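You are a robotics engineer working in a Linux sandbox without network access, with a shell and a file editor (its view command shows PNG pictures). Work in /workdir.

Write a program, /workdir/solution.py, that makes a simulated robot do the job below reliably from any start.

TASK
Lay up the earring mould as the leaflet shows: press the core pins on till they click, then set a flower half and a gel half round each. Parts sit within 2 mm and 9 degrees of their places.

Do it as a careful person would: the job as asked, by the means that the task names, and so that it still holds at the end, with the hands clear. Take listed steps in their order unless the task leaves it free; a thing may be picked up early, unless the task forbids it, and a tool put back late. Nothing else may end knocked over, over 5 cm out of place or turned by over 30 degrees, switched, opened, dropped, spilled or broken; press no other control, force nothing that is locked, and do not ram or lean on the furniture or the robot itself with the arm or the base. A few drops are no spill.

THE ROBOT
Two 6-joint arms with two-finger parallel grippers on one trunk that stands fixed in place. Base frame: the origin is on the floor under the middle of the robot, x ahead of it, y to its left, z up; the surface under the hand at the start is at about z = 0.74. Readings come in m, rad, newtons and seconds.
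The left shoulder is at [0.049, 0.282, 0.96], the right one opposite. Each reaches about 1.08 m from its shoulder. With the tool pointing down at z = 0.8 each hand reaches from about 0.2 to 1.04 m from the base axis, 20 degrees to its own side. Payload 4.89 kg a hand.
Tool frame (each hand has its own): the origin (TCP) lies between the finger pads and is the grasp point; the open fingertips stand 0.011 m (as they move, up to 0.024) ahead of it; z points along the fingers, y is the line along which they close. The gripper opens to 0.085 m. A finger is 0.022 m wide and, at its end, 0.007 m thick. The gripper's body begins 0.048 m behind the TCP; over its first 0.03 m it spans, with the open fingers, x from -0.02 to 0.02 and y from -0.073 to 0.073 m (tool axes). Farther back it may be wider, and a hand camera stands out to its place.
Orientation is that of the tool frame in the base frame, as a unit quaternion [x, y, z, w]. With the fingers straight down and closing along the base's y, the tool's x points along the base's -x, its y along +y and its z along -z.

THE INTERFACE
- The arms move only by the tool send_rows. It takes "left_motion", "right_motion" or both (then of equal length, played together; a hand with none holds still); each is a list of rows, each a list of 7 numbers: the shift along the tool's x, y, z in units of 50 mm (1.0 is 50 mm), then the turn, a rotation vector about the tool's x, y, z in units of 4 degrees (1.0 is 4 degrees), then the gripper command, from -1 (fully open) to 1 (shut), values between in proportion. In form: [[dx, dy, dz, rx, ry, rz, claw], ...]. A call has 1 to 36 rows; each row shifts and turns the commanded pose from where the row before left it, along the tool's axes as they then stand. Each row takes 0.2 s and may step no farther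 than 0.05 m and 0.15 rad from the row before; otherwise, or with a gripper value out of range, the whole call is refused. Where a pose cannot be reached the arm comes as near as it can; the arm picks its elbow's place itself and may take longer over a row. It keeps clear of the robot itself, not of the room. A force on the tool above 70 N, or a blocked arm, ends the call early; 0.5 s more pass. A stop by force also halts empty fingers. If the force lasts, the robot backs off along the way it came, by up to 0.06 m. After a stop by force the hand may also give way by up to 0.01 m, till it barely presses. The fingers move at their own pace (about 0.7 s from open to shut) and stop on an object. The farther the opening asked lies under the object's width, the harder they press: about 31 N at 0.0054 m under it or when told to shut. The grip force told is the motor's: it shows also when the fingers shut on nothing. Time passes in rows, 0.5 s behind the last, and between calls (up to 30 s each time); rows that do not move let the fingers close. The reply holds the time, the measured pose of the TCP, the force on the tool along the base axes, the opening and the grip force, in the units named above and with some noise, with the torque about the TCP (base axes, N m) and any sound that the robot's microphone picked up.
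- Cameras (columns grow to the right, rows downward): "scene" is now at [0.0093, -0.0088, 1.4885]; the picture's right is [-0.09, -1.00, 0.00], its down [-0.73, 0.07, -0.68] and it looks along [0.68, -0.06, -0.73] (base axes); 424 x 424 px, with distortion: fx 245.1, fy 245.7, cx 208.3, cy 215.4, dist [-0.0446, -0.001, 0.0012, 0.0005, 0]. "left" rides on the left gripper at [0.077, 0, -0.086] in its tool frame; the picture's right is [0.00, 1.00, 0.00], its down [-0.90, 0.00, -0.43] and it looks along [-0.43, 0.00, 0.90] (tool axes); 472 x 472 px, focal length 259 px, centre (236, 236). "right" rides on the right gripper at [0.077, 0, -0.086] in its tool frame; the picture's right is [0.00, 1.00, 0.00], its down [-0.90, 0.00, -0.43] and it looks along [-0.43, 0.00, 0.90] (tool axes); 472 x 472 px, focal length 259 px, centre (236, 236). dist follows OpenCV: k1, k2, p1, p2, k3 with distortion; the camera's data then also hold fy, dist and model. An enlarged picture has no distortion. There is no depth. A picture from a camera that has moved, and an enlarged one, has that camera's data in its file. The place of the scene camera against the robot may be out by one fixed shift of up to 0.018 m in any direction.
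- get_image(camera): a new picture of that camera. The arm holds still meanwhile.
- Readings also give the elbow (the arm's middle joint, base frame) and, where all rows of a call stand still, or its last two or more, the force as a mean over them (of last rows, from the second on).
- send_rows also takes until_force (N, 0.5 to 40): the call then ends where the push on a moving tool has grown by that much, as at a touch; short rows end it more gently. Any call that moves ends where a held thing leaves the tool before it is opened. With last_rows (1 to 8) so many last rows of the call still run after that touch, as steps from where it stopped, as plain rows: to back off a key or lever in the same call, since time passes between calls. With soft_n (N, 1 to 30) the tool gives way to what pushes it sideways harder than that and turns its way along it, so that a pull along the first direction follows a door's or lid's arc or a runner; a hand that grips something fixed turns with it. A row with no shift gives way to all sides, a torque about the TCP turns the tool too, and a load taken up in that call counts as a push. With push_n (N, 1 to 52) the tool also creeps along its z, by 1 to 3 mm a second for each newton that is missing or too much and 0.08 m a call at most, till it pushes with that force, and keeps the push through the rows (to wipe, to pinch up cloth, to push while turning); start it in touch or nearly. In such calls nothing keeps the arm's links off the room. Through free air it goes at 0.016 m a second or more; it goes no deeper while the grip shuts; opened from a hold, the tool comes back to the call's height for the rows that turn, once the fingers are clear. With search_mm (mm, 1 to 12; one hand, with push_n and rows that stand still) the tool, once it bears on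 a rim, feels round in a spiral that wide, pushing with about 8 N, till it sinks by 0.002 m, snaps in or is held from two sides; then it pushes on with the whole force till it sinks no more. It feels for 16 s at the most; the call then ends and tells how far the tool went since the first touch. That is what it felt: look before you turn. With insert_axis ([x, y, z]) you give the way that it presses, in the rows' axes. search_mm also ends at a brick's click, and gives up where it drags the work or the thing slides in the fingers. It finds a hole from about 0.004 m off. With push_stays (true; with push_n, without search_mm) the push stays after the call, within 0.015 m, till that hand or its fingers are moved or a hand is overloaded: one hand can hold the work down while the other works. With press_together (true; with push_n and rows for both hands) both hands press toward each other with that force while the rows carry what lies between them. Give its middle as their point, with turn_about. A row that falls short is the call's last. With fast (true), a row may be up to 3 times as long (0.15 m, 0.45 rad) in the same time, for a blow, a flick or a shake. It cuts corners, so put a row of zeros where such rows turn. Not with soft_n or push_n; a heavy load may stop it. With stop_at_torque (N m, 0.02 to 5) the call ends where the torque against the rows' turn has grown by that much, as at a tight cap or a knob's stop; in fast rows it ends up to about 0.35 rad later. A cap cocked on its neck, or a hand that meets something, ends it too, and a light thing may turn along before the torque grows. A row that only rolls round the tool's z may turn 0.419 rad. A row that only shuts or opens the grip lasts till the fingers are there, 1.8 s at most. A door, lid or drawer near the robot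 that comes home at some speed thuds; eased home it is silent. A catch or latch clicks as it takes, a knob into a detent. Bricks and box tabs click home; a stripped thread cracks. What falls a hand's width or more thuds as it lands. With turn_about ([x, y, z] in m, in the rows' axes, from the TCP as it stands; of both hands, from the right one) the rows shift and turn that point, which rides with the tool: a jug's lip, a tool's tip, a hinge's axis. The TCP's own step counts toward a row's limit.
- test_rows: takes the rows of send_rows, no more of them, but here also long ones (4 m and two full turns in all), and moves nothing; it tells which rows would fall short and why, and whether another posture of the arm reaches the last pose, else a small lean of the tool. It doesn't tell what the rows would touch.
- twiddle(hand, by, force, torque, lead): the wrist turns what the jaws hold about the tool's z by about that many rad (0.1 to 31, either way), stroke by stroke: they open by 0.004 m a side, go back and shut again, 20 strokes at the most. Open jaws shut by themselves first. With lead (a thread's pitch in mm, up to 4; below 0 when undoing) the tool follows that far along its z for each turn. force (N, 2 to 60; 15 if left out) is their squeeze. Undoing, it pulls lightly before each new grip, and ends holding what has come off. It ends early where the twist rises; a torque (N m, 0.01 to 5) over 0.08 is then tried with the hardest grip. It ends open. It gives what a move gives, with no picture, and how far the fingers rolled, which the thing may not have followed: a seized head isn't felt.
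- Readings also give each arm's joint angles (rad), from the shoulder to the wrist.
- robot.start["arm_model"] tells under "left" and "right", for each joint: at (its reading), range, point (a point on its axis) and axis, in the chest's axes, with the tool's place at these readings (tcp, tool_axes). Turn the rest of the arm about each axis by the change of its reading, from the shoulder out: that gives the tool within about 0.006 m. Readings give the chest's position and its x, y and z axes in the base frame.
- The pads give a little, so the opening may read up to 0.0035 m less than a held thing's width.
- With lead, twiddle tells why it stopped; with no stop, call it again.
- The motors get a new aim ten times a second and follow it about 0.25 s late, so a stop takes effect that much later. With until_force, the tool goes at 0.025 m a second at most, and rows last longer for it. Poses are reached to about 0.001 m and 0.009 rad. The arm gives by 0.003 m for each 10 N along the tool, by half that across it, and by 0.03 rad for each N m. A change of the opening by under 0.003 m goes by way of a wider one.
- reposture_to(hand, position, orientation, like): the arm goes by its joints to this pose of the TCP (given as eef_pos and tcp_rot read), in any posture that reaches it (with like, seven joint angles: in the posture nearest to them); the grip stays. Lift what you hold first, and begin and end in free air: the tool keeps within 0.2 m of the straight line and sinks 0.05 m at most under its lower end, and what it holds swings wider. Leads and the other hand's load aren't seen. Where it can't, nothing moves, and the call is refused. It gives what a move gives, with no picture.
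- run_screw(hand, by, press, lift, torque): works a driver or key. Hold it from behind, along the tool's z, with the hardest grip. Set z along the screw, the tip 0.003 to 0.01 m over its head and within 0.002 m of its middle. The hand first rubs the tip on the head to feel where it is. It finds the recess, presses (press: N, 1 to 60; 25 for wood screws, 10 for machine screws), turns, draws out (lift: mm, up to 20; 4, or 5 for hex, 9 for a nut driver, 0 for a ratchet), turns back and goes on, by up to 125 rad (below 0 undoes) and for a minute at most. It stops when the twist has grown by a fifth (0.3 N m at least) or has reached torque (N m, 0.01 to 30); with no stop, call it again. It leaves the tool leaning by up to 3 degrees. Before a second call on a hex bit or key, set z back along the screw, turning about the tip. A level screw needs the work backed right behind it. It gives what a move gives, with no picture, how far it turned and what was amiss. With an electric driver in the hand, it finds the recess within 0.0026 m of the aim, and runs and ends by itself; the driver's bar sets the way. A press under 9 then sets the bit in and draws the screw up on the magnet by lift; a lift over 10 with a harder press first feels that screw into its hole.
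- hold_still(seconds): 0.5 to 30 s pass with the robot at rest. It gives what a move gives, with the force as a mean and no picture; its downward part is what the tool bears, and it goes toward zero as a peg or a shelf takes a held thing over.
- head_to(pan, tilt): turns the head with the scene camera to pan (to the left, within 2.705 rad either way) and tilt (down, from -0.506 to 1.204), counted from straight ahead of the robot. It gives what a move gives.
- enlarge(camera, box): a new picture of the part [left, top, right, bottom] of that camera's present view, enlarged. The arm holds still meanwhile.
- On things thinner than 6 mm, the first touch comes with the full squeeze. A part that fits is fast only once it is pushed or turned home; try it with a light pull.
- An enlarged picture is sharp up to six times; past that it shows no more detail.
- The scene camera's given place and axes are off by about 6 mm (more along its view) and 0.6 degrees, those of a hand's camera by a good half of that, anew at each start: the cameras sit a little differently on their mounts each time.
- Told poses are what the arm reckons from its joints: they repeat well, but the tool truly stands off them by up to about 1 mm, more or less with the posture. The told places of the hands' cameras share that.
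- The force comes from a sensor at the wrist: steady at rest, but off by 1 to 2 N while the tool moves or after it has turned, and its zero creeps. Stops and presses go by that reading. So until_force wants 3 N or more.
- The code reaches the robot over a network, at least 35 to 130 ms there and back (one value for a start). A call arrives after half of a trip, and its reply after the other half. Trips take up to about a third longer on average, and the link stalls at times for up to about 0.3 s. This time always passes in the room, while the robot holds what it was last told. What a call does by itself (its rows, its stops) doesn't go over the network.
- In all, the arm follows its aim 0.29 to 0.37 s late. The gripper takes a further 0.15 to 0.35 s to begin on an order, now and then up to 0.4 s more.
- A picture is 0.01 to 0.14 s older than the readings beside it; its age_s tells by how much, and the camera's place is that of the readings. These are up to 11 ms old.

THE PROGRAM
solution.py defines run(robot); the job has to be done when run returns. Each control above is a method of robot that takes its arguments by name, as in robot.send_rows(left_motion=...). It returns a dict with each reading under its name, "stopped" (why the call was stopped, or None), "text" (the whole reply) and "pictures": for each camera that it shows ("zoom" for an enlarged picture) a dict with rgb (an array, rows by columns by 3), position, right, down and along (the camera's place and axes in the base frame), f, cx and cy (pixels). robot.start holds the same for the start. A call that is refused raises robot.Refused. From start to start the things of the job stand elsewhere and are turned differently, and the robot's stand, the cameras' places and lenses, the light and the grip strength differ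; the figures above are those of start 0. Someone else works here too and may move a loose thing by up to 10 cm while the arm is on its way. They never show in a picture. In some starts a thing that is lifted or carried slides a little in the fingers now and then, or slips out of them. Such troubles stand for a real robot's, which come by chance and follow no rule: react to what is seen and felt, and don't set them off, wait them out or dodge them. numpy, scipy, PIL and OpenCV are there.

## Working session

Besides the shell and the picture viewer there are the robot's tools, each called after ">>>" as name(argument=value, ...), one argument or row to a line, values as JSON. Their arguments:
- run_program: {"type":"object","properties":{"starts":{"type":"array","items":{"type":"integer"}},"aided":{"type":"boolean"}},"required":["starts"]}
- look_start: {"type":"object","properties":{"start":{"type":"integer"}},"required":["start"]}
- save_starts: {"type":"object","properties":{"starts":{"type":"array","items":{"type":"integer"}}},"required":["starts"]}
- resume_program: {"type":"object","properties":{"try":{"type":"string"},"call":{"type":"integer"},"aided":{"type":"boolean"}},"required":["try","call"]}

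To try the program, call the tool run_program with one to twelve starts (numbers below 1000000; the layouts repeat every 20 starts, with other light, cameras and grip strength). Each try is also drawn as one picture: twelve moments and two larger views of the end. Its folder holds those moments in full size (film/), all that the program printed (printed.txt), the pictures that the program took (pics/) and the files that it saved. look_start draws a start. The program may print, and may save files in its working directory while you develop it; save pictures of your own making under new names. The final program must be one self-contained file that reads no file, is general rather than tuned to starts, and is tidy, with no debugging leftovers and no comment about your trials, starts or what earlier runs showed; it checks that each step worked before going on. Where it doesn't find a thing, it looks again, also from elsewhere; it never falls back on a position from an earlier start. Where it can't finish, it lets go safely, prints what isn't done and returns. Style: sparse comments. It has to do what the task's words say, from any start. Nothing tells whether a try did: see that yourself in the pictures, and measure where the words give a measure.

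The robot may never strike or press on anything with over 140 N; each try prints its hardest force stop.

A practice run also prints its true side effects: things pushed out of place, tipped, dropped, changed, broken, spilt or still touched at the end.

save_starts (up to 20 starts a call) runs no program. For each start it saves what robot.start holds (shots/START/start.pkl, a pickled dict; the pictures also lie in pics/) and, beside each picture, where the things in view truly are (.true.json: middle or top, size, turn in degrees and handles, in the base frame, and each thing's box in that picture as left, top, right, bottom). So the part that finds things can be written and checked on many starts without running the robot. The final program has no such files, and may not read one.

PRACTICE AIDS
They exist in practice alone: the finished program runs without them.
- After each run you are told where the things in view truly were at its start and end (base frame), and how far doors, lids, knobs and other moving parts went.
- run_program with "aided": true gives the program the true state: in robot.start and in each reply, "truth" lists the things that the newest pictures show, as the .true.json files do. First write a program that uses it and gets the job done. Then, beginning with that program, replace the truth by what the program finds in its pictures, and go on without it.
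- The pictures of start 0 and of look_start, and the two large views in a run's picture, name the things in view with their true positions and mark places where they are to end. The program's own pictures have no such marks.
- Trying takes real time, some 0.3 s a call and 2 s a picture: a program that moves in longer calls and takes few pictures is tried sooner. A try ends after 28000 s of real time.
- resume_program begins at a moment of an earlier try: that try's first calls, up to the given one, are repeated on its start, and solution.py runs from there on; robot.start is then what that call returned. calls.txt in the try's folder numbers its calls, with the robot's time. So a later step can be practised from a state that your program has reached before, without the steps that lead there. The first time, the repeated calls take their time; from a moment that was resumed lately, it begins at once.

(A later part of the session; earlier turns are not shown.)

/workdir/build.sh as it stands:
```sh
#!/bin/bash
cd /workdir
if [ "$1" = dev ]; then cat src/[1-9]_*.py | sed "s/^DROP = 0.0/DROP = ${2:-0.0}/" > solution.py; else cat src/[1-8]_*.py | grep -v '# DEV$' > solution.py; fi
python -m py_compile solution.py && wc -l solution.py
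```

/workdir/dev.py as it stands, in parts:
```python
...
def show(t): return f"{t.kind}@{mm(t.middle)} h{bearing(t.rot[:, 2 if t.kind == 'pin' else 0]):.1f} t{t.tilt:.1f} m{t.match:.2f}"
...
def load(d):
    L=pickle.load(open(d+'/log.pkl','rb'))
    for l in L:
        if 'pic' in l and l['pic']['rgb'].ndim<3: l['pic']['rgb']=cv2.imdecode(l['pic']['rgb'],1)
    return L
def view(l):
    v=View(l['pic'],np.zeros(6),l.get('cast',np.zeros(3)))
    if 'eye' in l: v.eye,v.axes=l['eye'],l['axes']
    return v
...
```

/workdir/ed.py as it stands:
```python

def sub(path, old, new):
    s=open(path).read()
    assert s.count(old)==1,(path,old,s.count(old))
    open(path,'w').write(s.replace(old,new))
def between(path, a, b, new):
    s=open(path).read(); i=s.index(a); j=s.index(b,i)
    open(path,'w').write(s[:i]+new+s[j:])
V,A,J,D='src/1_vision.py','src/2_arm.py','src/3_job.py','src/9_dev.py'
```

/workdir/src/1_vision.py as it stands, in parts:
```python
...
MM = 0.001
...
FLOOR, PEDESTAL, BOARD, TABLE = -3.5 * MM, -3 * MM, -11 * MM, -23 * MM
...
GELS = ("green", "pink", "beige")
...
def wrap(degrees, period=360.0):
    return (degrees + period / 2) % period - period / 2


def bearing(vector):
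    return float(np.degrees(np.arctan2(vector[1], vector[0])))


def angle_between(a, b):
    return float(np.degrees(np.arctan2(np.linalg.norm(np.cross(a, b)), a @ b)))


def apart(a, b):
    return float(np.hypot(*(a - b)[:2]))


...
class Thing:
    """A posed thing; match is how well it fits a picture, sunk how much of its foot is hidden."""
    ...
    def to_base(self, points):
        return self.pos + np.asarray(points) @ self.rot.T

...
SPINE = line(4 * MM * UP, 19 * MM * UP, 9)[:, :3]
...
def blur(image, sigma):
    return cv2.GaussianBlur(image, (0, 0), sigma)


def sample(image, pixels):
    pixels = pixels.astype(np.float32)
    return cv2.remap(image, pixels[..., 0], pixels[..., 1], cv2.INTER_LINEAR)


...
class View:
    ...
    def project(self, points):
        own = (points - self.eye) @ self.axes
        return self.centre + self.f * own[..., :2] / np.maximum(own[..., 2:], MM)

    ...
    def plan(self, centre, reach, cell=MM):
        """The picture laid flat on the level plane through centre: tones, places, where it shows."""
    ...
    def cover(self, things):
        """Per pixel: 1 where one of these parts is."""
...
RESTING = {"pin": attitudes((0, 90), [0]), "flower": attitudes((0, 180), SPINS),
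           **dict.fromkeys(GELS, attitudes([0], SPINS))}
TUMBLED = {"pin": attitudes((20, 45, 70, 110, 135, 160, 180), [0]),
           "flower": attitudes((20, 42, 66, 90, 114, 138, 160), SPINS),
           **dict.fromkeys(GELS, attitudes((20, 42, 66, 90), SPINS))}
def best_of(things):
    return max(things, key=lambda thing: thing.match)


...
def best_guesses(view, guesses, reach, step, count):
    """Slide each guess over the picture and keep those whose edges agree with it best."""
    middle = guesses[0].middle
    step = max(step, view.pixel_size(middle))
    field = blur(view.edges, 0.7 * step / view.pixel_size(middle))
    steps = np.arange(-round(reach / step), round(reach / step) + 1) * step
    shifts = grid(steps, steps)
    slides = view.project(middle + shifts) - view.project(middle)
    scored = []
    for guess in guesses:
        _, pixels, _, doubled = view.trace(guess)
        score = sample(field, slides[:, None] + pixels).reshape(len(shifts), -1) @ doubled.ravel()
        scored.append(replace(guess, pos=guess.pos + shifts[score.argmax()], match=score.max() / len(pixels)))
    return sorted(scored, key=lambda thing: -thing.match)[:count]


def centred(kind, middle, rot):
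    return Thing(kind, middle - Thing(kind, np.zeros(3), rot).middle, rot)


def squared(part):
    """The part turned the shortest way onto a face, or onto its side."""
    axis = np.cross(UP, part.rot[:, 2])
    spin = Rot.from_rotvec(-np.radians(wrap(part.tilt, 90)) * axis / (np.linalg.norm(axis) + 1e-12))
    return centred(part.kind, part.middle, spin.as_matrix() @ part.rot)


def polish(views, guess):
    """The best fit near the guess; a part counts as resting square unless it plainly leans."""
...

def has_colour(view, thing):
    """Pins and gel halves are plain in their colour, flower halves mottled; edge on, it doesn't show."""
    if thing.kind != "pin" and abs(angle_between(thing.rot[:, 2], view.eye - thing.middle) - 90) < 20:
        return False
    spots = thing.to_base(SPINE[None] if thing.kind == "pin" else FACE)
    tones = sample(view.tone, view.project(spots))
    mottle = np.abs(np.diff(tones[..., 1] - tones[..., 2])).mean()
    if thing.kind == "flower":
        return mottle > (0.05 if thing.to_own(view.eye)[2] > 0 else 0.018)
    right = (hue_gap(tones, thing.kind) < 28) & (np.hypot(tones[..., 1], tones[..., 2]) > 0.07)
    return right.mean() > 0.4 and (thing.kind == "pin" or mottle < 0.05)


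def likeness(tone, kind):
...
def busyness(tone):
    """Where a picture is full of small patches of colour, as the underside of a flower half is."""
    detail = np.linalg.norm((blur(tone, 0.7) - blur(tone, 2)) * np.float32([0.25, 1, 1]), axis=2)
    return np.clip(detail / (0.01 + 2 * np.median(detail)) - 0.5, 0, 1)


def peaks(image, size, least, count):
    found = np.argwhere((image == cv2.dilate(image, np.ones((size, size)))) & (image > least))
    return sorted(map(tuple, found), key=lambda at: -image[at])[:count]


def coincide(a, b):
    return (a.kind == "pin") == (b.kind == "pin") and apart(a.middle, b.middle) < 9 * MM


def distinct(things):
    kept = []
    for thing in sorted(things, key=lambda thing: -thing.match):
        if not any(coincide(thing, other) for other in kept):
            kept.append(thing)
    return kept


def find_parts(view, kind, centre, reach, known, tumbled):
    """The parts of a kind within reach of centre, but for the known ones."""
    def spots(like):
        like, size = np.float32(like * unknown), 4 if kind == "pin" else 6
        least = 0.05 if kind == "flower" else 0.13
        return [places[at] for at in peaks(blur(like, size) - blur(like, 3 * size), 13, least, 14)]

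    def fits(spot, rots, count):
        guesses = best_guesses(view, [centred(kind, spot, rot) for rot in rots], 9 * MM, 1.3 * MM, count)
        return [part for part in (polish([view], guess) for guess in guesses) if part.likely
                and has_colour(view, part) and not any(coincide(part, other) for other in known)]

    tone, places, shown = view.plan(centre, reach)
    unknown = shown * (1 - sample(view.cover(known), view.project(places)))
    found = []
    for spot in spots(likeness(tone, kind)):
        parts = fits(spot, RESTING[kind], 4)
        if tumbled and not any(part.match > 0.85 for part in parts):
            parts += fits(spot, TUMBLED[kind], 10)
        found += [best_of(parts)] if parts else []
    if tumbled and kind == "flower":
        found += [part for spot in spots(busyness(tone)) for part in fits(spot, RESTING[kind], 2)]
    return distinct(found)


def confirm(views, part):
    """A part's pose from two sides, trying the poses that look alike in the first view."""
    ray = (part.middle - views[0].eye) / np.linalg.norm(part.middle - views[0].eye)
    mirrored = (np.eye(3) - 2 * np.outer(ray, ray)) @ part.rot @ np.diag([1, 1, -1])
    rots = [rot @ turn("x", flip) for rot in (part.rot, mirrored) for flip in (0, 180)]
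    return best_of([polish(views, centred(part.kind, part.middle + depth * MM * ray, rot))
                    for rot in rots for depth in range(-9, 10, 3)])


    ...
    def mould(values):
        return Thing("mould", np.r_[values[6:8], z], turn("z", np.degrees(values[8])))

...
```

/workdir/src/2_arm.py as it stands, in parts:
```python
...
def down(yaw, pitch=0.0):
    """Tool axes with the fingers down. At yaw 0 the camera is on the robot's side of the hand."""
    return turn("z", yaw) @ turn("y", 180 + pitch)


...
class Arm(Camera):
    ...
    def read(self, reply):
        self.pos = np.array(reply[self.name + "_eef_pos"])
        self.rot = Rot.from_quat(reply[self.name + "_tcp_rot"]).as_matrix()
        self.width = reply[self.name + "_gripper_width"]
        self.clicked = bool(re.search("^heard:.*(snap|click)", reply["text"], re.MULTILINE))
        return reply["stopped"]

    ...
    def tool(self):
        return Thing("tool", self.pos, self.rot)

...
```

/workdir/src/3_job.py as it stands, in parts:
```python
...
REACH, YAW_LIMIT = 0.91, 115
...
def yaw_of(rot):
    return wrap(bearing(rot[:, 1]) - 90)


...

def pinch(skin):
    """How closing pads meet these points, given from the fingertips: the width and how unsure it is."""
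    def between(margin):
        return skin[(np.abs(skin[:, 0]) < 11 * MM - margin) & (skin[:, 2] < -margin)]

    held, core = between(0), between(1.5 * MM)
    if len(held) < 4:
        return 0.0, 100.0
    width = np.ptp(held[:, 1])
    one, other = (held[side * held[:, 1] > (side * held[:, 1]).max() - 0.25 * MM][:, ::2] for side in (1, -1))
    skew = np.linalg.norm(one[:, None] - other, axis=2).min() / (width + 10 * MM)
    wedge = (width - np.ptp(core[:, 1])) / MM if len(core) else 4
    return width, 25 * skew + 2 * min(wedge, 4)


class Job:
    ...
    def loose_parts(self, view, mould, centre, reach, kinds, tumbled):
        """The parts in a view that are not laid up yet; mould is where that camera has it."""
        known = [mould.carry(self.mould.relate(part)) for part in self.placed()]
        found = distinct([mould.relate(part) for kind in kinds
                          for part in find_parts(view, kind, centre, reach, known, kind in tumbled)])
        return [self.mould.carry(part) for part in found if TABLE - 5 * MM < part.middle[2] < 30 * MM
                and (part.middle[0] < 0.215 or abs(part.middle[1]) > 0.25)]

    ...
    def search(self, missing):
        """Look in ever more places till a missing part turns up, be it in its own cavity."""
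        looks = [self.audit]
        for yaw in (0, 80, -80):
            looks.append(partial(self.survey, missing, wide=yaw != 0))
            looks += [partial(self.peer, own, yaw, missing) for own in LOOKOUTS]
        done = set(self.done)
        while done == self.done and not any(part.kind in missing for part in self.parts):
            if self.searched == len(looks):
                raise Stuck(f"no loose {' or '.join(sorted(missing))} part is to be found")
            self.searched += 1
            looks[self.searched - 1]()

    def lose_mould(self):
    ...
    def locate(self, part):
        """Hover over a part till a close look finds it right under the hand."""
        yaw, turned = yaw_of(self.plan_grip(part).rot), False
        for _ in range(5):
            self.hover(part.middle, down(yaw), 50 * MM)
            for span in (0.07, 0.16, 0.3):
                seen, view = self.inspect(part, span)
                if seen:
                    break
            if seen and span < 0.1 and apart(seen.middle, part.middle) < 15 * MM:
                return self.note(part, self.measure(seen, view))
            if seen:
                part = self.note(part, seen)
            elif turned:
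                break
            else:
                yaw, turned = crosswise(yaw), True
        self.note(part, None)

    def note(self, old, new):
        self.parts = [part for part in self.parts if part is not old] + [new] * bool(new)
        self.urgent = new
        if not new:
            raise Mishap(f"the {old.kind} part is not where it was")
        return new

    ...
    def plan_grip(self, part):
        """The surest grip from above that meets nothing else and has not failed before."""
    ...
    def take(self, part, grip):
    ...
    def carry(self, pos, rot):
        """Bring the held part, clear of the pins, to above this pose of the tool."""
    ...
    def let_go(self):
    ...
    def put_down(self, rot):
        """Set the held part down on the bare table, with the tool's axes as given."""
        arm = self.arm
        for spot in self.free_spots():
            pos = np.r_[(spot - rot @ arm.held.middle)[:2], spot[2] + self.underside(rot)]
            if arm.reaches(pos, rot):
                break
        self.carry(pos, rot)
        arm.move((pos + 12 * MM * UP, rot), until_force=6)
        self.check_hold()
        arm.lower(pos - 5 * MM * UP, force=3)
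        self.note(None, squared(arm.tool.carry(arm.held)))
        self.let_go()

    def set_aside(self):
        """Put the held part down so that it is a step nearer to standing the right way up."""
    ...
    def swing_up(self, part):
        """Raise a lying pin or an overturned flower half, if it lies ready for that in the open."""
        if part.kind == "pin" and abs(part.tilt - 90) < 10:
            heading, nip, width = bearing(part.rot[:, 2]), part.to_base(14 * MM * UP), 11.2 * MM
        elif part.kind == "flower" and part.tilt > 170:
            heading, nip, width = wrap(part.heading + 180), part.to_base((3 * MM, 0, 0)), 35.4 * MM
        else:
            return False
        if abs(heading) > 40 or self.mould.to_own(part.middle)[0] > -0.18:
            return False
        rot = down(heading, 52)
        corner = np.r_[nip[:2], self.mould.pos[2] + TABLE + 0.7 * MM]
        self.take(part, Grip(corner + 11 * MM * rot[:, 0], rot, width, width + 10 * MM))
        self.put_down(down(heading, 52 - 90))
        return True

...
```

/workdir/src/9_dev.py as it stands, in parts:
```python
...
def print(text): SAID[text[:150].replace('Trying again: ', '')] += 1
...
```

View /workdir/m.png

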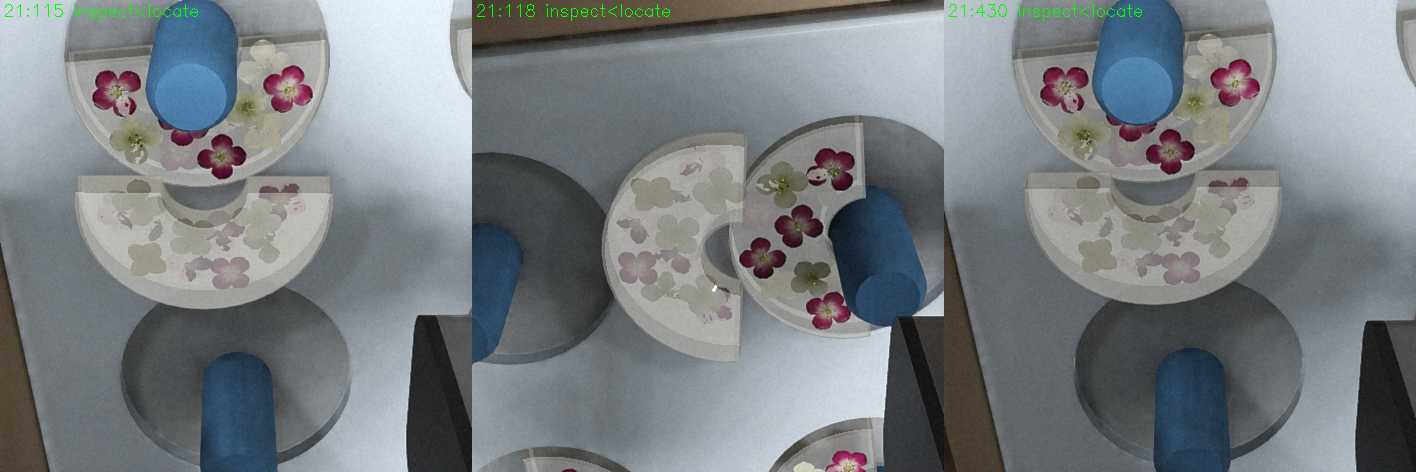

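```bash
cd /workdir; python - <<'E'
exec(open('ed.py').read())
between(V,'def find_parts','def confirm','''def find_parts(view, kind, centre, reach, known, tumbled):
    """The parts of a kind within reach of centre, but for the known ones."""
    def spots(like):
        like, size = np.float32(like * unknown), 4 if kind == "pin" else 6
        least = 0.05 if kind == "flower" else 0.13
        return [places[at] for at in peaks(blur(like, size) - blur(like, 3 * size), 13, least, 14)]

    def fits(spot, rots, count):
        guesses = [guess for guess in (centred(kind, spot, rot) for rot in rots) if not edge_on(view, guess)]
        parts = [polish([view], guess) for guess in best_guesses(view, guesses, 9 * MM, 1.3 * MM, count)]
        return [part for part in parts if part.likely and has_colour(view, part)
                and not any(coincide(part, other) for other in known)]

    tone, places, shown = view.plan(centre, reach)
    unknown = shown * (1 - sample(view.cover(known), view.project(places)))
    found = []
    for spot in spots(likeness(tone, kind)) + [centre] * tumbled:
        if all(part.match < 0.7 or apart(part.middle, spot) > 9 * MM for part in found):
            parts = fits(spot, RESTING[kind], 4)
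            if tumbled and not any(part.match > 0.85 for part in parts):
                parts += fits(spot, TUMBLED[kind], 10)
            found += [best_of(parts)] if parts else []
    if tumbled and kind == "flower":
        found += [part for spot in spots(busyness(tone)) for part in fits(spot, RESTING[kind], 3)]
    return distinct(found)


''')
between(V,'def has_colour','    spots = thing.to_base(SPINE','''def edge_on(view, thing):
    return thing.kind != "pin" and abs(angle_between(thing.rot[:, 2], view.eye - thing.middle) - 90) < 19


def has_colour(view, thing):
    """Pins and gel halves are plain in their colour, flower halves mottled; edge on, it doesn't show."""
    if edge_on(view, thing):
        return False
''')
sub(V,'''    middle = guesses[0].middle
    step =''','''    if not guesses:
        return []
    middle = guesses[0].middle
    step =''')
sub(J,'''        yaw, turned = yaw_of(self.plan_grip(part).rot), False
''','''        yaw, turned = yaw_of(self.plan_grip(part).rot), False
        if part.kind != "pin" and abs(part.tilt - 90) < 30:
            yaw = bearing(-part.rot[:, 2])
            yaw = yaw if abs(yaw) < YAW_LIMIT else wrap(yaw, 180)
''')
sub(J,'''        self.put_down(down(heading, 52 - 90))
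        return True''','''        part = self.put_down(down(heading, 52 - 90))
        if part.kind == "flower":
            self.take(part, self.plan_grip(part))
            self.set_aside()
        return True''')
sub(J,'''        self.note(None, squared(arm.tool.carry(arm.held)))
        self.let_go()
''','''        part = self.note(None, squared(arm.tool.carry(arm.held)))
        self.let_go()
        return part
''')
sub(J,'''        return [self.mould.carry(part) for part in found if TABLE - 5 * MM < part.middle[2] < 30 * MM
                and (part.middle[0] < 0.215 or abs(part.middle[1]) > 0.25)]''','''        return [self.mould.carry(part) for part in found if credible(part)]''')
sub(J,'''def pinch(skin):''','''def credible(part):
    """In the mould's frame: at bench height, not a picture on the leaflet, and faint only on white."""
    x, y, z = part.middle
    return (TABLE - 5 * MM < z < 30 * MM and (x < 0.215 or abs(y) > 0.25)
            and (part.match > 0.56 or np.hypot(x, y) < 0.11))


def pinch(skin):''')
E
cat > t19.py <<'E'
exec(open('dev.py').read())
# re-run logged find_parts: run ids
for d,ids in zip(sys.argv[1::2],sys.argv[2::2]):
    L=load(d)
    for i in eval(ids+','):
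        for name,a in L[i].get('args',[]):
            if name=='find_parts':
                t0=time.time();fs=find_parts(view(L[i]),a[0],a[1],a[2],[Thing(*k) for k in a[3]],a[4])
                print(d[-7:],i,'%.1fs'%(time.time()-t0),fs,'WAS',fits(L[i]),flush=True)
E
timeout 550 python t19.py runs/021_start21 115,118,430,116 runs/021_start14 83,85,88,89 runs/021_start9 129,130,131,304 runs/021_start23 101,102,103,175
```

```text
start21 115 2.0s [flower@[656.0, -76.0, 764.0] h-96.5 t174.5 m0.52] WAS []
start21 118 2.1s [flower@[657.7, -74.7, 764.4] h-97.2 t173.9 m0.50] WAS []
start21 430 1.9s [flower@[655.7, -76.1, 763.5] h-96.5 t174.8 m0.49] WAS []
start21 116 9.8s [flower@[655.9, -77.0, 762.5] h-96.4 t180.0 m0.52] WAS []
start14 83 1.9s [flower@[399.6, 23.1, 740.3] h-180.0 t180.0 m0.74] WAS [flower@[399.1, 23.1, 741.7] h179.7 t180.0 m0.68]
start14 85 2.2s [] WAS []
start14 88 2.1s [flower@[399.2, 21.0, 748.3] h89.6 t90.0 m0.61] WAS []
start14 89 2.5s [flower@[398.9, 21.2, 748.5] h90.5 t90.0 m0.61] WAS []
_start9 129 3.5s [] WAS []
_start9 130 8.9s [beige@[575.3, -305.1, 789.3] h86.9 t64.0 m0.59] WAS []
_start9 131 8.1s [beige@[587.5, -242.4, 761.5] h32.6 t66.9 m0.61, beige@[565.3, -322.1, 761.2] h142.2 t65.7 m0.57] WAS [beige@[565.3, -322.1, 761.2] h142.2 t65.7 m0.57]
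_start9 304 2.4s [beige@[548.7, -270.7, 760.8] h18.9 t88.1 m0.89] WAS [beige@[548.7, -270.9, 760.4] h2.4 t90.0 m0.76]
start23 101 4.5s [] WAS []
start23 102 7.8s [beige@[549.2, -222.3, 790.1] h19.0 t62.3 m0.61, beige@[604.9, -203.8, 770.9] h55.4 t25.0 m0.56] WAS []
start23 103 8.6s [beige@[607.9, -195.3, 762.8] h-80.7 t25.9 m0.64, beige@[544.4, -206.8, 764.2] h73.6 t90.0 m0.63, beige@[639.8, -197.7, 763.7] h8.1 t65.1 m0.61, beige@[586.7, -48.9, 765.3] h90.1 t0.0 m0.59, beige@[519.8, -57.5, 762.8] h73.0 t90.0 m0.59, beige@[728.2, -151.9, 764.1] h17.5 t90.0 m0.57] WAS [beige@[586.7, -48.9, 765.3] h90.1 t0.0 m0.59]
start23 175 3.2s [beige@[582.2, -247.7, 769.3] h-179.0 t36.3 m0.86] WAS [beige@[585.6, -247.8, 762.0] h-128.7 t86.7 m0.74]
```

```bash
cd /workdir; cat runs/018_*/out.txt runs/021_*/out.txt runs/01[45]_*/out.txt | grep -E "^(> measure|< measure)" | awk '{print $1,$3,$7,$8}' | paste - - | sed 's/@[^ ]*//g' | grep -v "t0.0.*t0.0" | awk '{printf "%s %s %s -> %s %s | ", $2,$3,$4,$7,$8} NR%4==0{print ""}'
```

```text
pin t66.2 m0.83 -> t73.4 m0.81 | pin t90.0 m0.90 -> t90.0 m0.85 | pin t90.0 m0.80 -> t90.0 m0.82 | pin t90.0 m0.88 -> t90.0 m0.79 | 
flower t19.1 m0.82 -> t21.7 m0.62 | flower t18.8 m0.82 -> t20.8 m0.74 | flower t19.2 m0.82 -> t20.7 m0.76 | flower t19.0 m0.82 -> t20.9 m0.72 | 
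pin t90.0 m0.92 -> t90.0 m0.92 | pin t90.0 m0.90 -> t90.0 m0.90 | pin t68.8 m0.86 -> t90.0 m0.83 | pin t90.0 m0.87 -> t90.0 m0.90 | 
pin t90.0 m0.92 -> t90.0 m0.92 | pin t90.0 m0.87 -> t90.0 m0.89 | pin t90.0 m0.88 -> t90.0 m0.89 | pin t90.0 m0.90 -> t90.0 m0.91 | 
pin t90.0 m0.88 -> t90.0 m0.87 | pin t90.0 m0.87 -> t90.0 m0.88 | flower t17.1 m0.77 -> t17.3 m0.77 | flower t29.4 m0.74 -> t29.6 m0.68 | 
pin t90.0 m0.90 -> t90.0 m0.91 | pin t90.0 m0.90 -> t90.0 m0.93 | pin t90.0 m0.90 -> t90.0 m0.90 | flower t6.2 m0.75 -> t6.4 m0.75 | 
pin t120.8 m0.85 -> t123.3 m0.85 | pin t90.0 m0.88 -> t90.0 m0.91 | pin t68.1 m0.85 -> t90.0 m0.83 | pin t90.0 m0.91 -> t90.0 m0.92 | 
pin t90.0 m0.92 -> t90.0 m0.93 | pin t90.0 m0.90 -> t90.0 m0.92 | pin t90.0 m0.89 -> t90.0 m0.91 | pin t90.0 m0.86 -> t90.0 m0.87 | 
pin t90.0 m0.88 -> t90.0 m0.90 | pin t90.0 m0.87 -> t90.0 m0.88 | pin t90.0 m0.89 -> t90.0 m0.89 | pin t98.8 m0.86 -> t97.6 m0.82 | 
pin t90.0 m0.87 -> t90.0 m0.88 | pin t90.0 m0.87 -> t90.0 m0.90 | flower t15.7 m0.66 -> t16.1 m0.65 | flower t16.2 m0.65 -> t13.7 m0.61 | 
flower t12.1 m0.70 -> t12.5 m0.68 | flower t12.2 m0.72 -> t12.6 m0.69 | flower t11.9 m0.73 -> t12.1 m0.66 | flower t11.4 m0.71 -> t12.1 m0.65 | 
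flower t180.0 m0.66 -> t180.0 m0.61 | flower t180.0 m0.65 -> t180.0 m0.61 | flower t180.0 m0.72 -> t180.0 m0.61 | flower t180.0 m0.74 -> t180.0 m0.68 | 
flower t180.0 m0.68 -> t180.0 m0.67 | flower t180.0 m0.76 -> t180.0 m0.70 | flower t180.0 m0.77 -> t180.0 m0.69 | flower t180.0 m0.64 -> t180.0 m0.66 | 
flower t180.0 m0.76 -> t180.0 m0.71 | flower t180.0 m0.76 -> t180.0 m0.68 | pink t88.1 m0.89 -> t90.0 m0.71 | pink t6.9 m0.91 -> t8.1 m0.89 | 
pink t7.0 m0.92 -> t9.9 m0.72 | flower t180.0 m0.56 -> t180.0 m0.54 | flower t180.0 m0.68 -> t180.0 m0.64 | flower t180.0 m0.64 -> t180.0 m0.59 | 
flower t180.0 m0.65 -> t180.0 m0.61 | flower t172.3 m0.45 -> t171.2 m0.45 | flower t171.7 m0.46 -> t170.8 m0.47 | green t17.6 m0.87 -> t18.9 m0.82 | 
green t63.6 m0.87 -> t11.3 m0.62 | green t8.1 m0.92 -> t7.9 m0.87 | flower t5.9 m0.77 -> t5.8 m0.76 | flower t180.0 m0.65 -> t180.0 m0.65 | 
flower t180.0 m0.74 -> t180.0 m0.67 | flower t180.0 m0.75 -> t180.0 m0.71 | beige t0.0 m0.68 ->   | beige t0.0 m0.67 ->   | 
beige t36.3 m0.86 -> t86.7 m0.74 | beige t0.0 m0.66 ->   | beige t0.0 m0.68 ->   | beige t88.3 m0.81 -> t85.3 m0.65 | 
pin t73.4 m0.88 -> t73.3 m0.82 | pin t90.0 m0.89 -> t90.0 m0.86 | green t7.2 m0.93 -> t9.3 m0.81 | pink t4.5 m0.86 -> t5.3 m0.72 | 
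beige t8.7 m0.57 ->   | beige t0.0 m0.70 ->   | beige t0.0 m0.64 ->   | beige t88.1 m0.89 -> t90.0 m0.76 | 
pink t0.0 m0.86 -> t180.0 m0.68 | pink t55.0 m0.90 -> t0.0 m0.67 | pink t0.0 m0.93 -> t180.0 m0.80 | beige t53.6 m0.90 -> t180.0 m0.69 | 
beige t55.5 m0.90 -> t157.0 m0.64 | beige t50.9 m0.88 -> t180.0 m0.67 | beige t57.2 m0.90 -> t0.0 m0.68 | beige t58.1 m0.90 -> t180.0 m0.70 | 
beige t8.7 m0.81 -> t180.0 m0.74 | beige t5.6 m0.80 -> t174.1 m0.74 | beige t7.7 m0.82 -> t173.0 m0.74 | beige t56.8 m0.90 -> t0.0 m0.69 | 
beige t52.2 m0.91 -> t180.0 m0.74 | pin t90.0 m0.93 -> t90.0 m0.92 | pin t90.0 m0.91 -> t90.0 m0.92 | pin t90.0 m0.90 -> t90.0 m0.90 | 
green t57.0 m0.92 -> t23.9 m0.67 | green t58.1 m0.89 -> t28.7 m0.66 | pink t58.4 m0.91 -> t29.0 m0.64 | pink t24.7 m0.85 -> t156.1 m0.70 | 
pink t58.1 m0.86 -> t180.0 m0.66 | pink t60.0 m0.90 -> t6.8 m0.71 | pink t0.0 m0.92 -> t14.8 m0.73 | pink t0.0 m0.91 -> t180.0 m0.72 | 
green t0.0 m0.97 -> t180.0 m0.78 | beige t0.0 m0.91 -> t16.0 m0.87 | 
```

```bash
cd /workdir; python - <<'E'
exec(open('ed.py').read())
sub(V,'''                parts += fits(spot, TUMBLED[kind], 10)
''','''                parts += [part for part in fits(spot, TUMBLED[kind], 10) if kind not in GELS or part.match > 0.7]
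''')
sub(J,'''            self.searched += 1
''','''            self.searched += 1
            assert self.searched < 9  # DEV
''')
E
./build.sh dev 0.4
```

```text
1401 solution.py
```

>>> run_program(
  starts=[14,15,21,26,27,28,30,31],
  aided=true,
)

```text
start 14: the program ran to its end; ended at 687 s after 511 calls; force stops 0; side effects: none; picture: runs/022_start14/film.png
truly, at the start (base frame, m): flower half middle [0.545, 0.13, 0.763], turned -90.0 degrees; beige gel half middle [0.613, -0.222, 0.763], turned -90.0 degrees; flower half middle [0.545, 0.06, 0.763], turned -90.0 degrees; beige gel half middle [0.613, -0.292, 0.763], turned -90.0 degrees; flower half middle [0.613, 0.13, 0.763], turned -90.0 degrees; pink gel half middle [0.681, -0.222, 0.763], turned -90.0 degrees; flower half middle [0.613, 0.06, 0.763], turned -90.0 degrees; pink gel half middle [0.681, -0.292, 0.763], turned -90.0 degrees; flower half middle [0.681, 0.13, 0.763], turned -90.0 degrees; green gel half middle [0.545, -0.222, 0.763], turned -90.0 degrees; flower half middle [0.681, 0.06, 0.763], turned -90.0 degrees; green gel half middle [0.545, -0.292, 0.763], turned -90.0 degrees; core pin middle [0.499, 0.256, 0.763], turned 150.0 degrees; core pin middle [0.647, -0.319, 0.763], turned 29.0 degrees; core pin middle [0.502, 0.094, 0.763], turned 123.0 degrees; core pin middle [0.721, -0.149, 0.763], turned -153.0 degrees
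truly, at the end (base frame, m): flower half middle [0.558, -0.057, 0.762], turned -90.0 degrees; beige gel half middle [0.558, -0.039, 0.762], turned -91.0 degrees; flower half middle [0.662, -0.057, 0.762], turned -91.0 degrees; beige gel half middle [0.558, -0.112, 0.762], turned 90.0 degrees; flower half middle [0.61, -0.057, 0.762], turned -90.0 degrees; pink gel half middle [0.611, -0.112, 0.762], turned 91.0 degrees; flower half middle [0.61, -0.094, 0.762], turned 90.0 degrees; pink gel half middle [0.61, -0.039, 0.762], turned -90.0 degrees; flower half middle [0.558, -0.094, 0.762], turned 89.0 degrees; green gel half middle [0.662, -0.039, 0.762], turned -90.0 degrees; flower half middle [0.662, -0.094, 0.762], turned 91.0 degrees; green gel half middle [0.662, -0.112, 0.762], turned 93.0 degrees; core pin middle [0.61, -0.047, 0.771], turned 149.0 degrees; core pin middle [0.662, -0.104, 0.771], turned 29.0 degrees; core pin middle [0.558, -0.104, 0.771], turned 123.0 degrees; core pin middle [0.61, -0.104, 0.771], turned -151.0 degrees
{'the flower part slipped out of the fingers.': 1, 'the pink part slipped out of the fingers.': 1, 'The mould is laid up.': 1}

start 15: the program ran to its end; ended at 1021 s after 691 calls; force stops 0; side effects: none; picture: runs/022_start15/film.png
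truly, at the start (base frame, m): flower half middle [0.545, 0.08, 0.763], turned -90.0 degrees; beige gel half middle [0.613, -0.272, 0.763], turned -90.0 degrees; flower half middle [0.545, 0.01, 0.763], turned -90.0 degrees; beige gel half middle [0.613, -0.342, 0.763], turned -90.0 degrees; flower half middle [0.613, 0.08, 0.763], turned -90.0 degrees; pink gel half middle [0.681, -0.272, 0.763], turned -90.0 degrees; flower half middle [0.613, 0.01, 0.763], turned -90.0 degrees; pink gel half middle [0.681, -0.342, 0.763], turned -90.0 degrees; flower half middle [0.681, 0.08, 0.763], turned -90.0 degrees; green gel half middle [0.545, -0.272, 0.763], turned -90.0 degrees; flower half middle [0.681, 0.01, 0.763], turned -90.0 degrees; green gel half middle [0.545, -0.342, 0.763], turned -90.0 degrees; core pin middle [0.465, -0.096, 0.751], turned 9.0 degrees; core pin middle [0.685, -0.24, 0.763], turned 3.0 degrees; core pin middle [0.587, 0.232, 0.751], turned 146.0 degrees; core pin middle [0.769, -0.179, 0.763], turned -3.0 degrees
truly, at the end (base frame, m): flower half middle [0.558, -0.106, 0.762], turned -89.0 degrees; beige gel half middle [0.557, -0.089, 0.762], turned -89.0 degrees; flower half middle [0.662, -0.106, 0.762], turned -90.0 degrees; beige gel half middle [0.557, -0.161, 0.762], turned 90.0 degrees; flower half middle [0.609, -0.106, 0.762], turned -91.0 degrees; pink gel half middle [0.61, -0.088, 0.762], turned -91.0 degrees; flower half middle [0.61, -0.143, 0.762], turned 89.0 degrees; pink gel half middle [0.609, -0.16, 0.762], turned 91.0 degrees; flower half middle [0.557, -0.143, 0.762], turned 90.0 degrees; green gel half middle [0.662, -0.088, 0.762], turned -90.0 degrees; flower half middle [0.662, -0.143, 0.762], turned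 89.0 degrees; green gel half middle [0.661, -0.161, 0.762], turned 89.0 degrees; core pin middle [0.557, -0.153, 0.772], turned -71.0 degrees; core pin middle [0.609, -0.153, 0.771], turned 4.0 degrees; core pin middle [0.558, -0.096, 0.771], turned 84.0 degrees; core pin middle [0.661, -0.153, 0.771], turned -4.0 degrees
{'the pin part slipped out of the fingers.': 4, 'the pin part is not where it was.': 2, 'the flower part slipped out of the fingers.': 1, 'the flower part is not where it was.': 1, 'the beige part slipped out of the fingers.': 1, 'the fingers did not close on the beige part.': 1, 'The mould is laid up.': 1}

start 21: the program ran to its end; ended at 742 s after 414 calls; force stops 0; side effects: none; picture: runs/022_start21/film.png
truly, at the start (base frame, m): flower half middle [0.645, 0.13, 0.763], turned -90.0 degrees; beige gel half middle [0.713, -0.222, 0.763], turned -90.0 degrees; flower half middle [0.645, 0.06, 0.763], turned -90.0 degrees; beige gel half middle [0.713, -0.292, 0.763], turned -90.0 degrees; flower half middle [0.713, 0.13, 0.763], turned -90.0 degrees; pink gel half middle [0.781, -0.222, 0.763], turned -90.0 degrees; flower half middle [0.713, 0.06, 0.763], turned -90.0 degrees; pink gel half middle [0.781, -0.292, 0.763], turned -90.0 degrees; flower half middle [0.781, 0.13, 0.763], turned -90.0 degrees; green gel half middle [0.645, -0.222, 0.763], turned -90.0 degrees; flower half middle [0.781, 0.06, 0.763], turned -90.0 degrees; green gel half middle [0.645, -0.292, 0.763], turned -90.0 degrees; core pin middle [0.864, 0.049, 0.763], turned -80.0 degrees; core pin middle [0.605, -0.406, 0.763], turned -59.0 degrees; core pin middle [0.874, 0.164, 0.763], turned 124.0 degrees; core pin middle [0.587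, 0.076, 0.751], turned 75.0 degrees
truly, at the end (base frame, m): flower half middle [0.658, -0.057, 0.762], turned -90.0 degrees; flower half middle [0.658, -0.093, 0.762], turned 90.0 degrees; flower half middle [0.71, -0.057, 0.762], turned -88.0 degrees; pink gel half middle [0.781, -0.222, 0.763], turned -90.0 degrees; flower half middle [0.71, -0.094, 0.762], turned 90.0 degrees; pink gel half middle [0.781, -0.292, 0.763], turned -90.0 degrees; flower half middle [0.762, -0.057, 0.762], turned -91.0 degrees; flower half middle [0.713, -0.068, 0.767], turned -111.0 degrees; core pin middle [0.762, -0.047, 0.771], turned -80.0 degrees; core pin middle [0.71, -0.047, 0.771], turned 124.0 degrees; core pin middle [0.762, -0.104, 0.771], turned -57.0 degrees; core pin middle [0.658, -0.047, 0.771], turned 74.0 degrees; earring leaflet middle [1.024, -0.075, 0.885], turned -90.0 degrees; earring board middle [0.86, -0.075, 0.75], turned -90.0 degrees; earring mould middle [0.71, -0.075, 0.758], turned -90.0 degrees; folded green t-shirt middle [0.5, 0.657, 0.771], turned -89.0 degrees
ce(step, cell).kind for cell in cells})
           ~~~~~~~~~~~^^^^^^^^^^^^^^^^^^^^^^^^^^^^^^^^^^^^^^^^^^^^^^^^^
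  File "solution.py", line 1365, in wrapped
    res = fn(*a, **k)
  File "solution.py", line 844, in search
    assert self.searched < 9  # DEV
           ^^^^^^^^^^^^^^^^^
AssertionError

{'the flower part slipped out of the fingers.': 2, 'the flower part is not where it was.': 4}

start 26: the program ran to its end; ended at 1514 s after 875 calls; force stops 0; side effects: none; picture: runs/022_start26/film.png
truly, at the start (base frame, m): flower half middle [0.545, 0.08, 0.763], turned -90.0 degrees; beige gel half middle [0.613, -0.272, 0.763], turned -90.0 degrees; flower half middle [0.545, 0.01, 0.763], turned -90.0 degrees; beige gel half middle [0.613, -0.342, 0.763], turned -90.0 degrees; flower half middle [0.613, 0.08, 0.763], turned -90.0 degrees; pink gel half middle [0.681, -0.272, 0.763], turned -90.0 degrees; flower half middle [0.613, 0.01, 0.763], turned -90.0 degrees; pink gel half middle [0.681, -0.342, 0.763], turned -90.0 degrees; flower half middle [0.681, 0.08, 0.763], turned -90.0 degrees; green gel half middle [0.545, -0.272, 0.763], turned -90.0 degrees; flower half middle [0.681, 0.01, 0.763], turned -90.0 degrees; green gel half middle [0.545, -0.342, 0.763], turned -90.0 degrees; core pin middle [0.506, 0.192, 0.763], turned -122.0 degrees; core pin middle [0.496, -0.134, 0.763], turned -59.0 degrees; core pin middle [0.744, 0.243, 0.751], turned 22.0 degrees; core pin middle [0.489, -0.189, 0.751], turned -49.0 degrees
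truly, at the end (base frame, m): flower half middle [0.662, -0.143, 0.762], turned 91.0 degrees; beige gel half middle [0.558, -0.088, 0.762], turned -90.0 degrees; flower half middle [0.559, -0.143, 0.762], turned 88.0 degrees; beige gel half middle [0.559, -0.161, 0.762], turned 90.0 degrees; flower half middle [0.61, -0.106, 0.762], turned -90.0 degrees; pink gel half middle [0.61, -0.088, 0.762], turned -91.0 degrees; flower half middle [0.611, -0.143, 0.762], turned 89.0 degrees; pink gel half middle [0.611, -0.161, 0.762], turned 90.0 degrees; flower half middle [0.663, -0.106, 0.762], turned -90.0 degrees; green gel half middle [0.662, -0.089, 0.762], turned -90.0 degrees; flower half middle [0.559, -0.106, 0.762], turned -90.0 degrees; green gel half middle [0.662, -0.161, 0.762], turned 90.0 degrees; core pin middle [0.558, -0.096, 0.771], turned -123.0 degrees; core pin middle [0.61, -0.153, 0.771], turned -55.0 degrees; core pin middle [0.662, -0.096, 0.771], turned -55.0 degrees; core pin middle [0.558, -0.153, 0.771], turned -50.0 degrees
{'the flower part slipped out of the fingers.': 3, 'the flower part is not where it was.': 1, 'the fingers met something on the way down.': 7, 'the green part slipped out of the fingers.': 1, 'the pink part slipped out of the fingers.': 2, 'the beige part slipped out of the fingers.': 2, 'the beige part is not where it was.': 2, 'The mould is laid up.': 1}

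start 27: the program ran to its end; ended at 991 s after 655 calls; force stops 0; side effects: none; picture: runs/022_start27/film.png
truly, at the start (base frame, m): flower half middle [0.595, -0.02, 0.763], turned -90.0 degrees; beige gel half middle [0.663, -0.372, 0.763], turned -90.0 degrees; flower half middle [0.595, -0.09, 0.763], turned -90.0 degrees; beige gel half middle [0.663, -0.442, 0.763], turned -90.0 degrees; flower half middle [0.663, -0.02, 0.763], turned -90.0 degrees; pink gel half middle [0.731, -0.372, 0.763], turned -90.0 degrees; flower half middle [0.663, -0.09, 0.763], turned -90.0 degrees; pink gel half middle [0.731, -0.442, 0.763], turned -90.0 degrees; flower half middle [0.731, -0.02, 0.763], turned -90.0 degrees; green gel half middle [0.595, -0.372, 0.763], turned -90.0 degrees; flower half middle [0.731, -0.09, 0.763], turned -90.0 degrees; green gel half middle [0.595, -0.442, 0.763], turned -90.0 degrees; core pin middle [0.751, 0.16, 0.751], turned 140.0 degrees; core pin middle [0.614, -0.399, 0.763], turned 94.0 degrees; core pin middle [0.768, -0.099, 0.763], turned 102.0 degrees; core pin middle [0.742, -0.547, 0.763], turned -75.0 degrees
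truly, at the end (base frame, m): flower half middle [0.608, -0.206, 0.762], turned -90.0 degrees; beige gel half middle [0.608, -0.189, 0.762], turned -90.0 degrees; flower half middle [0.608, -0.243, 0.762], turned 90.0 degrees; beige gel half middle [0.607, -0.261, 0.762], turned 89.0 degrees; flower half middle [0.66, -0.206, 0.762], turned -88.0 degrees; pink gel half middle [0.66, -0.189, 0.762], turned -88.0 degrees; flower half middle [0.659, -0.243, 0.762], turned 91.0 degrees; pink gel half middle [0.66, -0.261, 0.762], turned 90.0 degrees; flower half middle [0.712, -0.207, 0.762], turned -90.0 degrees; green gel half middle [0.711, -0.189, 0.762], turned -89.0 degrees; flower half middle [0.712, -0.243, 0.762], turned 91.0 degrees; green gel half middle [0.712, -0.261, 0.762], turned 90.0 degrees; core pin middle [0.66, -0.196, 0.771], turned 51.0 degrees; core pin middle [0.66, -0.253, 0.771], turned 149.0 degrees; core pin middle [0.712, -0.196, 0.771], turned 102.0 degrees; core pin middle [0.712, -0.253, 0.771], turned -76.0 degrees
{'the pin part slipped out of the fingers.': 1, 'the flower part slipped out of the fingers.': 2, 'the pink part slipped out of the fingers.': 3, 'the pink part is not where it was.': 2, 'The mould is laid up.': 1}

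start 28: the program ran to its end; ended at 645 s after 362 calls; force stops 0; side effects: none; picture: runs/022_start28/film.png
truly, at the start (base frame, m): flower half middle [0.495, 0.03, 0.763], turned -90.0 degrees; beige gel half middle [0.563, -0.322, 0.763], turned -90.0 degrees; flower half middle [0.495, -0.04, 0.763], turned -90.0 degrees; beige gel half middle [0.563, -0.392, 0.763], turned -90.0 degrees; flower half middle [0.563, 0.03, 0.763], turned -90.0 degrees; pink gel half middle [0.631, -0.322, 0.763], turned -90.0 degrees; flower half middle [0.563, -0.04, 0.763], turned -90.0 degrees; pink gel half middle [0.631, -0.392, 0.763], turned -90.0 degrees; flower half middle [0.631, 0.03, 0.763], turned -90.0 degrees; green gel half middle [0.495, -0.322, 0.763], turned -90.0 degrees; flower half middle [0.631, -0.04, 0.763], turned -90.0 degrees; green gel half middle [0.495, -0.392, 0.763], turned -90.0 degrees; core pin middle [0.729, 0.078, 0.763], turned 129.0 degrees; core pin middle [0.615, -0.365, 0.763], turned -102.0 degrees; core pin middle [0.398, -0.376, 0.751], turned 173.0 degrees; core pin middle [0.534, 0.111, 0.763], turned -126.0 degrees
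truly, at the end (base frame, m): flower half middle [0.508, -0.157, 0.762], turned -90.0 degrees; flower half middle [0.56, -0.157, 0.762], turned -91.0 degrees; pink gel half middle [0.631, -0.322, 0.763], turned -90.0 degrees; flower half middle [0.559, -0.193, 0.773], turned -96.0 degrees; pink gel half middle [0.631, -0.392, 0.763], turned -90.0 degrees; flower half middle [0.612, -0.157, 0.762], turned -90.0 degrees; flower half middle [0.612, -0.194, 0.762], turned 90.0 degrees; core pin middle [0.612, -0.147, 0.771], turned 128.0 degrees; core pin middle [0.612, -0.204, 0.771], turned -118.0 degrees; core pin middle [0.56, -0.147, 0.771], turned -126.0 degrees; earring leaflet middle [0.874, -0.175, 0.885], turned -90.0 degrees; earring board middle [0.71, -0.175, 0.75], turned -90.0 degrees; earring mould middle [0.56, -0.175, 0.758], turned -90.0 degrees; cream middle [0.537, 0.53, 0.757], turned -90.0 degrees; folded green t-shirt middle [0.35, 0.557, 0.771], turned -89.0 degrees; green t-shirt middle [0.609, 0.341, 0.775], its own corners (two of the hem, then the upper outer ends) [[0.529, 0.346, 0.742], [0.606, 0.364, 0.742], [0.627, 0.241, 0.741], [0.549, 0.413, 0.743]], the middle of its top edge [0.702, 0.288, 0.742], 18% lying open
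ce(step, cell).kind for cell in cells})
           ~~~~~~~~~~~^^^^^^^^^^^^^^^^^^^^^^^^^^^^^^^^^^^^^^^^^^^^^^^^^
  File "solution.py", line 1365, in wrapped
    res = fn(*a, **k)
  File "solution.py", line 844, in search
    assert self.searched < 9  # DEV
           ^^^^^^^^^^^^^^^^^
AssertionError

{'the flower part slipped out of the fingers.': 2, 'the flower part is not where it was.': 2}

start 30: the program ran to its end; ended at 1197 s after 569 calls; force stops 0; side effects: none; picture: runs/022_start30/film.png
truly, at the start (base frame, m): flower half middle [0.495, -0.02, 0.763], turned -90.0 degrees; beige gel half middle [0.563, -0.372, 0.763], turned -90.0 degrees; flower half middle [0.495, -0.09, 0.763], turned -90.0 degrees; beige gel half middle [0.563, -0.442, 0.763], turned -90.0 degrees; flower half middle [0.563, -0.02, 0.763], turned -90.0 degrees; pink gel half middle [0.631, -0.372, 0.763], turned -90.0 degrees; flower half middle [0.563, -0.09, 0.763], turned -90.0 degrees; pink gel half middle [0.631, -0.442, 0.763], turned -90.0 degrees; flower half middle [0.631, -0.02, 0.763], turned -90.0 degrees; green gel half middle [0.495, -0.372, 0.763], turned -90.0 degrees; flower half middle [0.631, -0.09, 0.763], turned -90.0 degrees; green gel half middle [0.495, -0.442, 0.763], turned -90.0 degrees; core pin middle [0.534, 0.019, 0.763], turned 55.0 degrees; core pin middle [0.7, -0.395, 0.763], turned 97.0 degrees; core pin middle [0.584, 0.034, 0.763], turned 16.0 degrees; core pin middle [0.646, -0.615, 0.751], turned -21.0 degrees
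truly, at the end (base frame, m): flower half middle [0.508, -0.207, 0.762], turned -91.0 degrees; flower half middle [0.508, -0.243, 0.762], turned 89.0 degrees; flower half middle [0.56, -0.207, 0.762], turned -91.0 degrees; pink gel half middle [0.631, -0.372, 0.763], turned -90.0 degrees; flower half middle [0.325, -0.121, 0.743], turned 28.0 degrees; pink gel half middle [0.631, -0.442, 0.763], turned -90.0 degrees; flower half middle [0.613, -0.243, 0.762], turned 89.0 degrees; flower half middle [0.613, -0.206, 0.762], turned -89.0 degrees; core pin middle [0.508, -0.196, 0.771], turned 56.0 degrees; core pin middle [0.56, -0.196, 0.771], turned 16.0 degrees; core pin middle [0.612, -0.253, 0.771], turned 69.0 degrees; earring leaflet middle [0.874, -0.225, 0.885], turned -90.0 degrees; earring board middle [0.71, -0.225, 0.75], turned -90.0 degrees; earring mould middle [0.56, -0.225, 0.758], turned -90.0 degrees; cream middle [0.537, 0.48, 0.757], turned -90.0 degrees; folded green t-shirt middle [0.35, 0.507, 0.771], turned -89.0 degrees
ce(step, cell).kind for cell in cells})
           ~~~~~~~~~~~^^^^^^^^^^^^^^^^^^^^^^^^^^^^^^^^^^^^^^^^^^^^^^^^^
  File "solution.py", line 1365, in wrapped
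    res = fn(*a, **k)
  File "solution.py", line 844, in search
    assert self.searched < 9  # DEV
           ^^^^^^^^^^^^^^^^^
AssertionError

{'the pin part slipped out of the fingers.': 1, 'the pin part is not where it was.': 1, 'the flower part slipped out of the fingers.': 7, 'the flower part is not where it was.': 3}

start 31: the program ran to its end; ended at 907 s after 586 calls; force stops 0; side effects: none; picture: runs/022_start31/film.png
truly, at the start (base frame, m): flower half middle [0.645, 0.13, 0.763], turned -90.0 degrees; beige gel half middle [0.713, -0.222, 0.763], turned -90.0 degrees; flower half middle [0.645, 0.06, 0.763], turned -90.0 degrees; beige gel half middle [0.713, -0.292, 0.763], turned -90.0 degrees; flower half middle [0.713, 0.13, 0.763], turned -90.0 degrees; pink gel half middle [0.781, -0.222, 0.763], turned -90.0 degrees; flower half middle [0.713, 0.06, 0.763], turned -90.0 degrees; pink gel half middle [0.781, -0.292, 0.763], turned -90.0 degrees; flower half middle [0.781, 0.13, 0.763], turned -90.0 degrees; green gel half middle [0.645, -0.222, 0.763], turned -90.0 degrees; flower half middle [0.781, 0.06, 0.763], turned -90.0 degrees; green gel half middle [0.645, -0.292, 0.763], turned -90.0 degrees; core pin middle [0.58, 0.054, 0.745], turned -90.0 degrees; core pin middle [0.588, -0.078, 0.751], turned 128.0 degrees; core pin middle [0.55, 0.154, 0.751], turned 35.0 degrees; core pin middle [0.636, -0.255, 0.763], turned 48.0 degrees
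truly, at the end (base frame, m): flower half middle [0.658, -0.057, 0.762], turned -90.0 degrees; beige gel half middle [0.658, -0.039, 0.762], turned -90.0 degrees; flower half middle [0.762, -0.093, 0.762], turned 89.0 degrees; beige gel half middle [0.658, -0.111, 0.762], turned 91.0 degrees; flower half middle [0.71, -0.056, 0.762], turned -90.0 degrees; pink gel half middle [0.71, -0.039, 0.762], turned -90.0 degrees; flower half middle [0.658, -0.093, 0.762], turned 90.0 degrees; pink gel half middle [0.71, -0.111, 0.762], turned 90.0 degrees; flower half middle [0.762, -0.056, 0.762], turned -90.0 degrees; green gel half middle [0.762, -0.038, 0.762], turned -90.0 degrees; flower half middle [0.71, -0.093, 0.762], turned 91.0 degrees; green gel half middle [0.762, -0.111, 0.762], turned 90.0 degrees; core pin middle [0.762, -0.103, 0.771], turned 13.0 degrees; core pin middle [0.71, -0.046, 0.771], turned 128.0 degrees; core pin middle [0.658, -0.046, 0.771], turned 35.0 degrees; core pin middle [0.71, -0.103, 0.771], turned 50.0 degrees
{'the pin part slipped out of the fingers.': 1, 'the flower part slipped out of the fingers.': 2, 'The mould is laid up.': 1}
```

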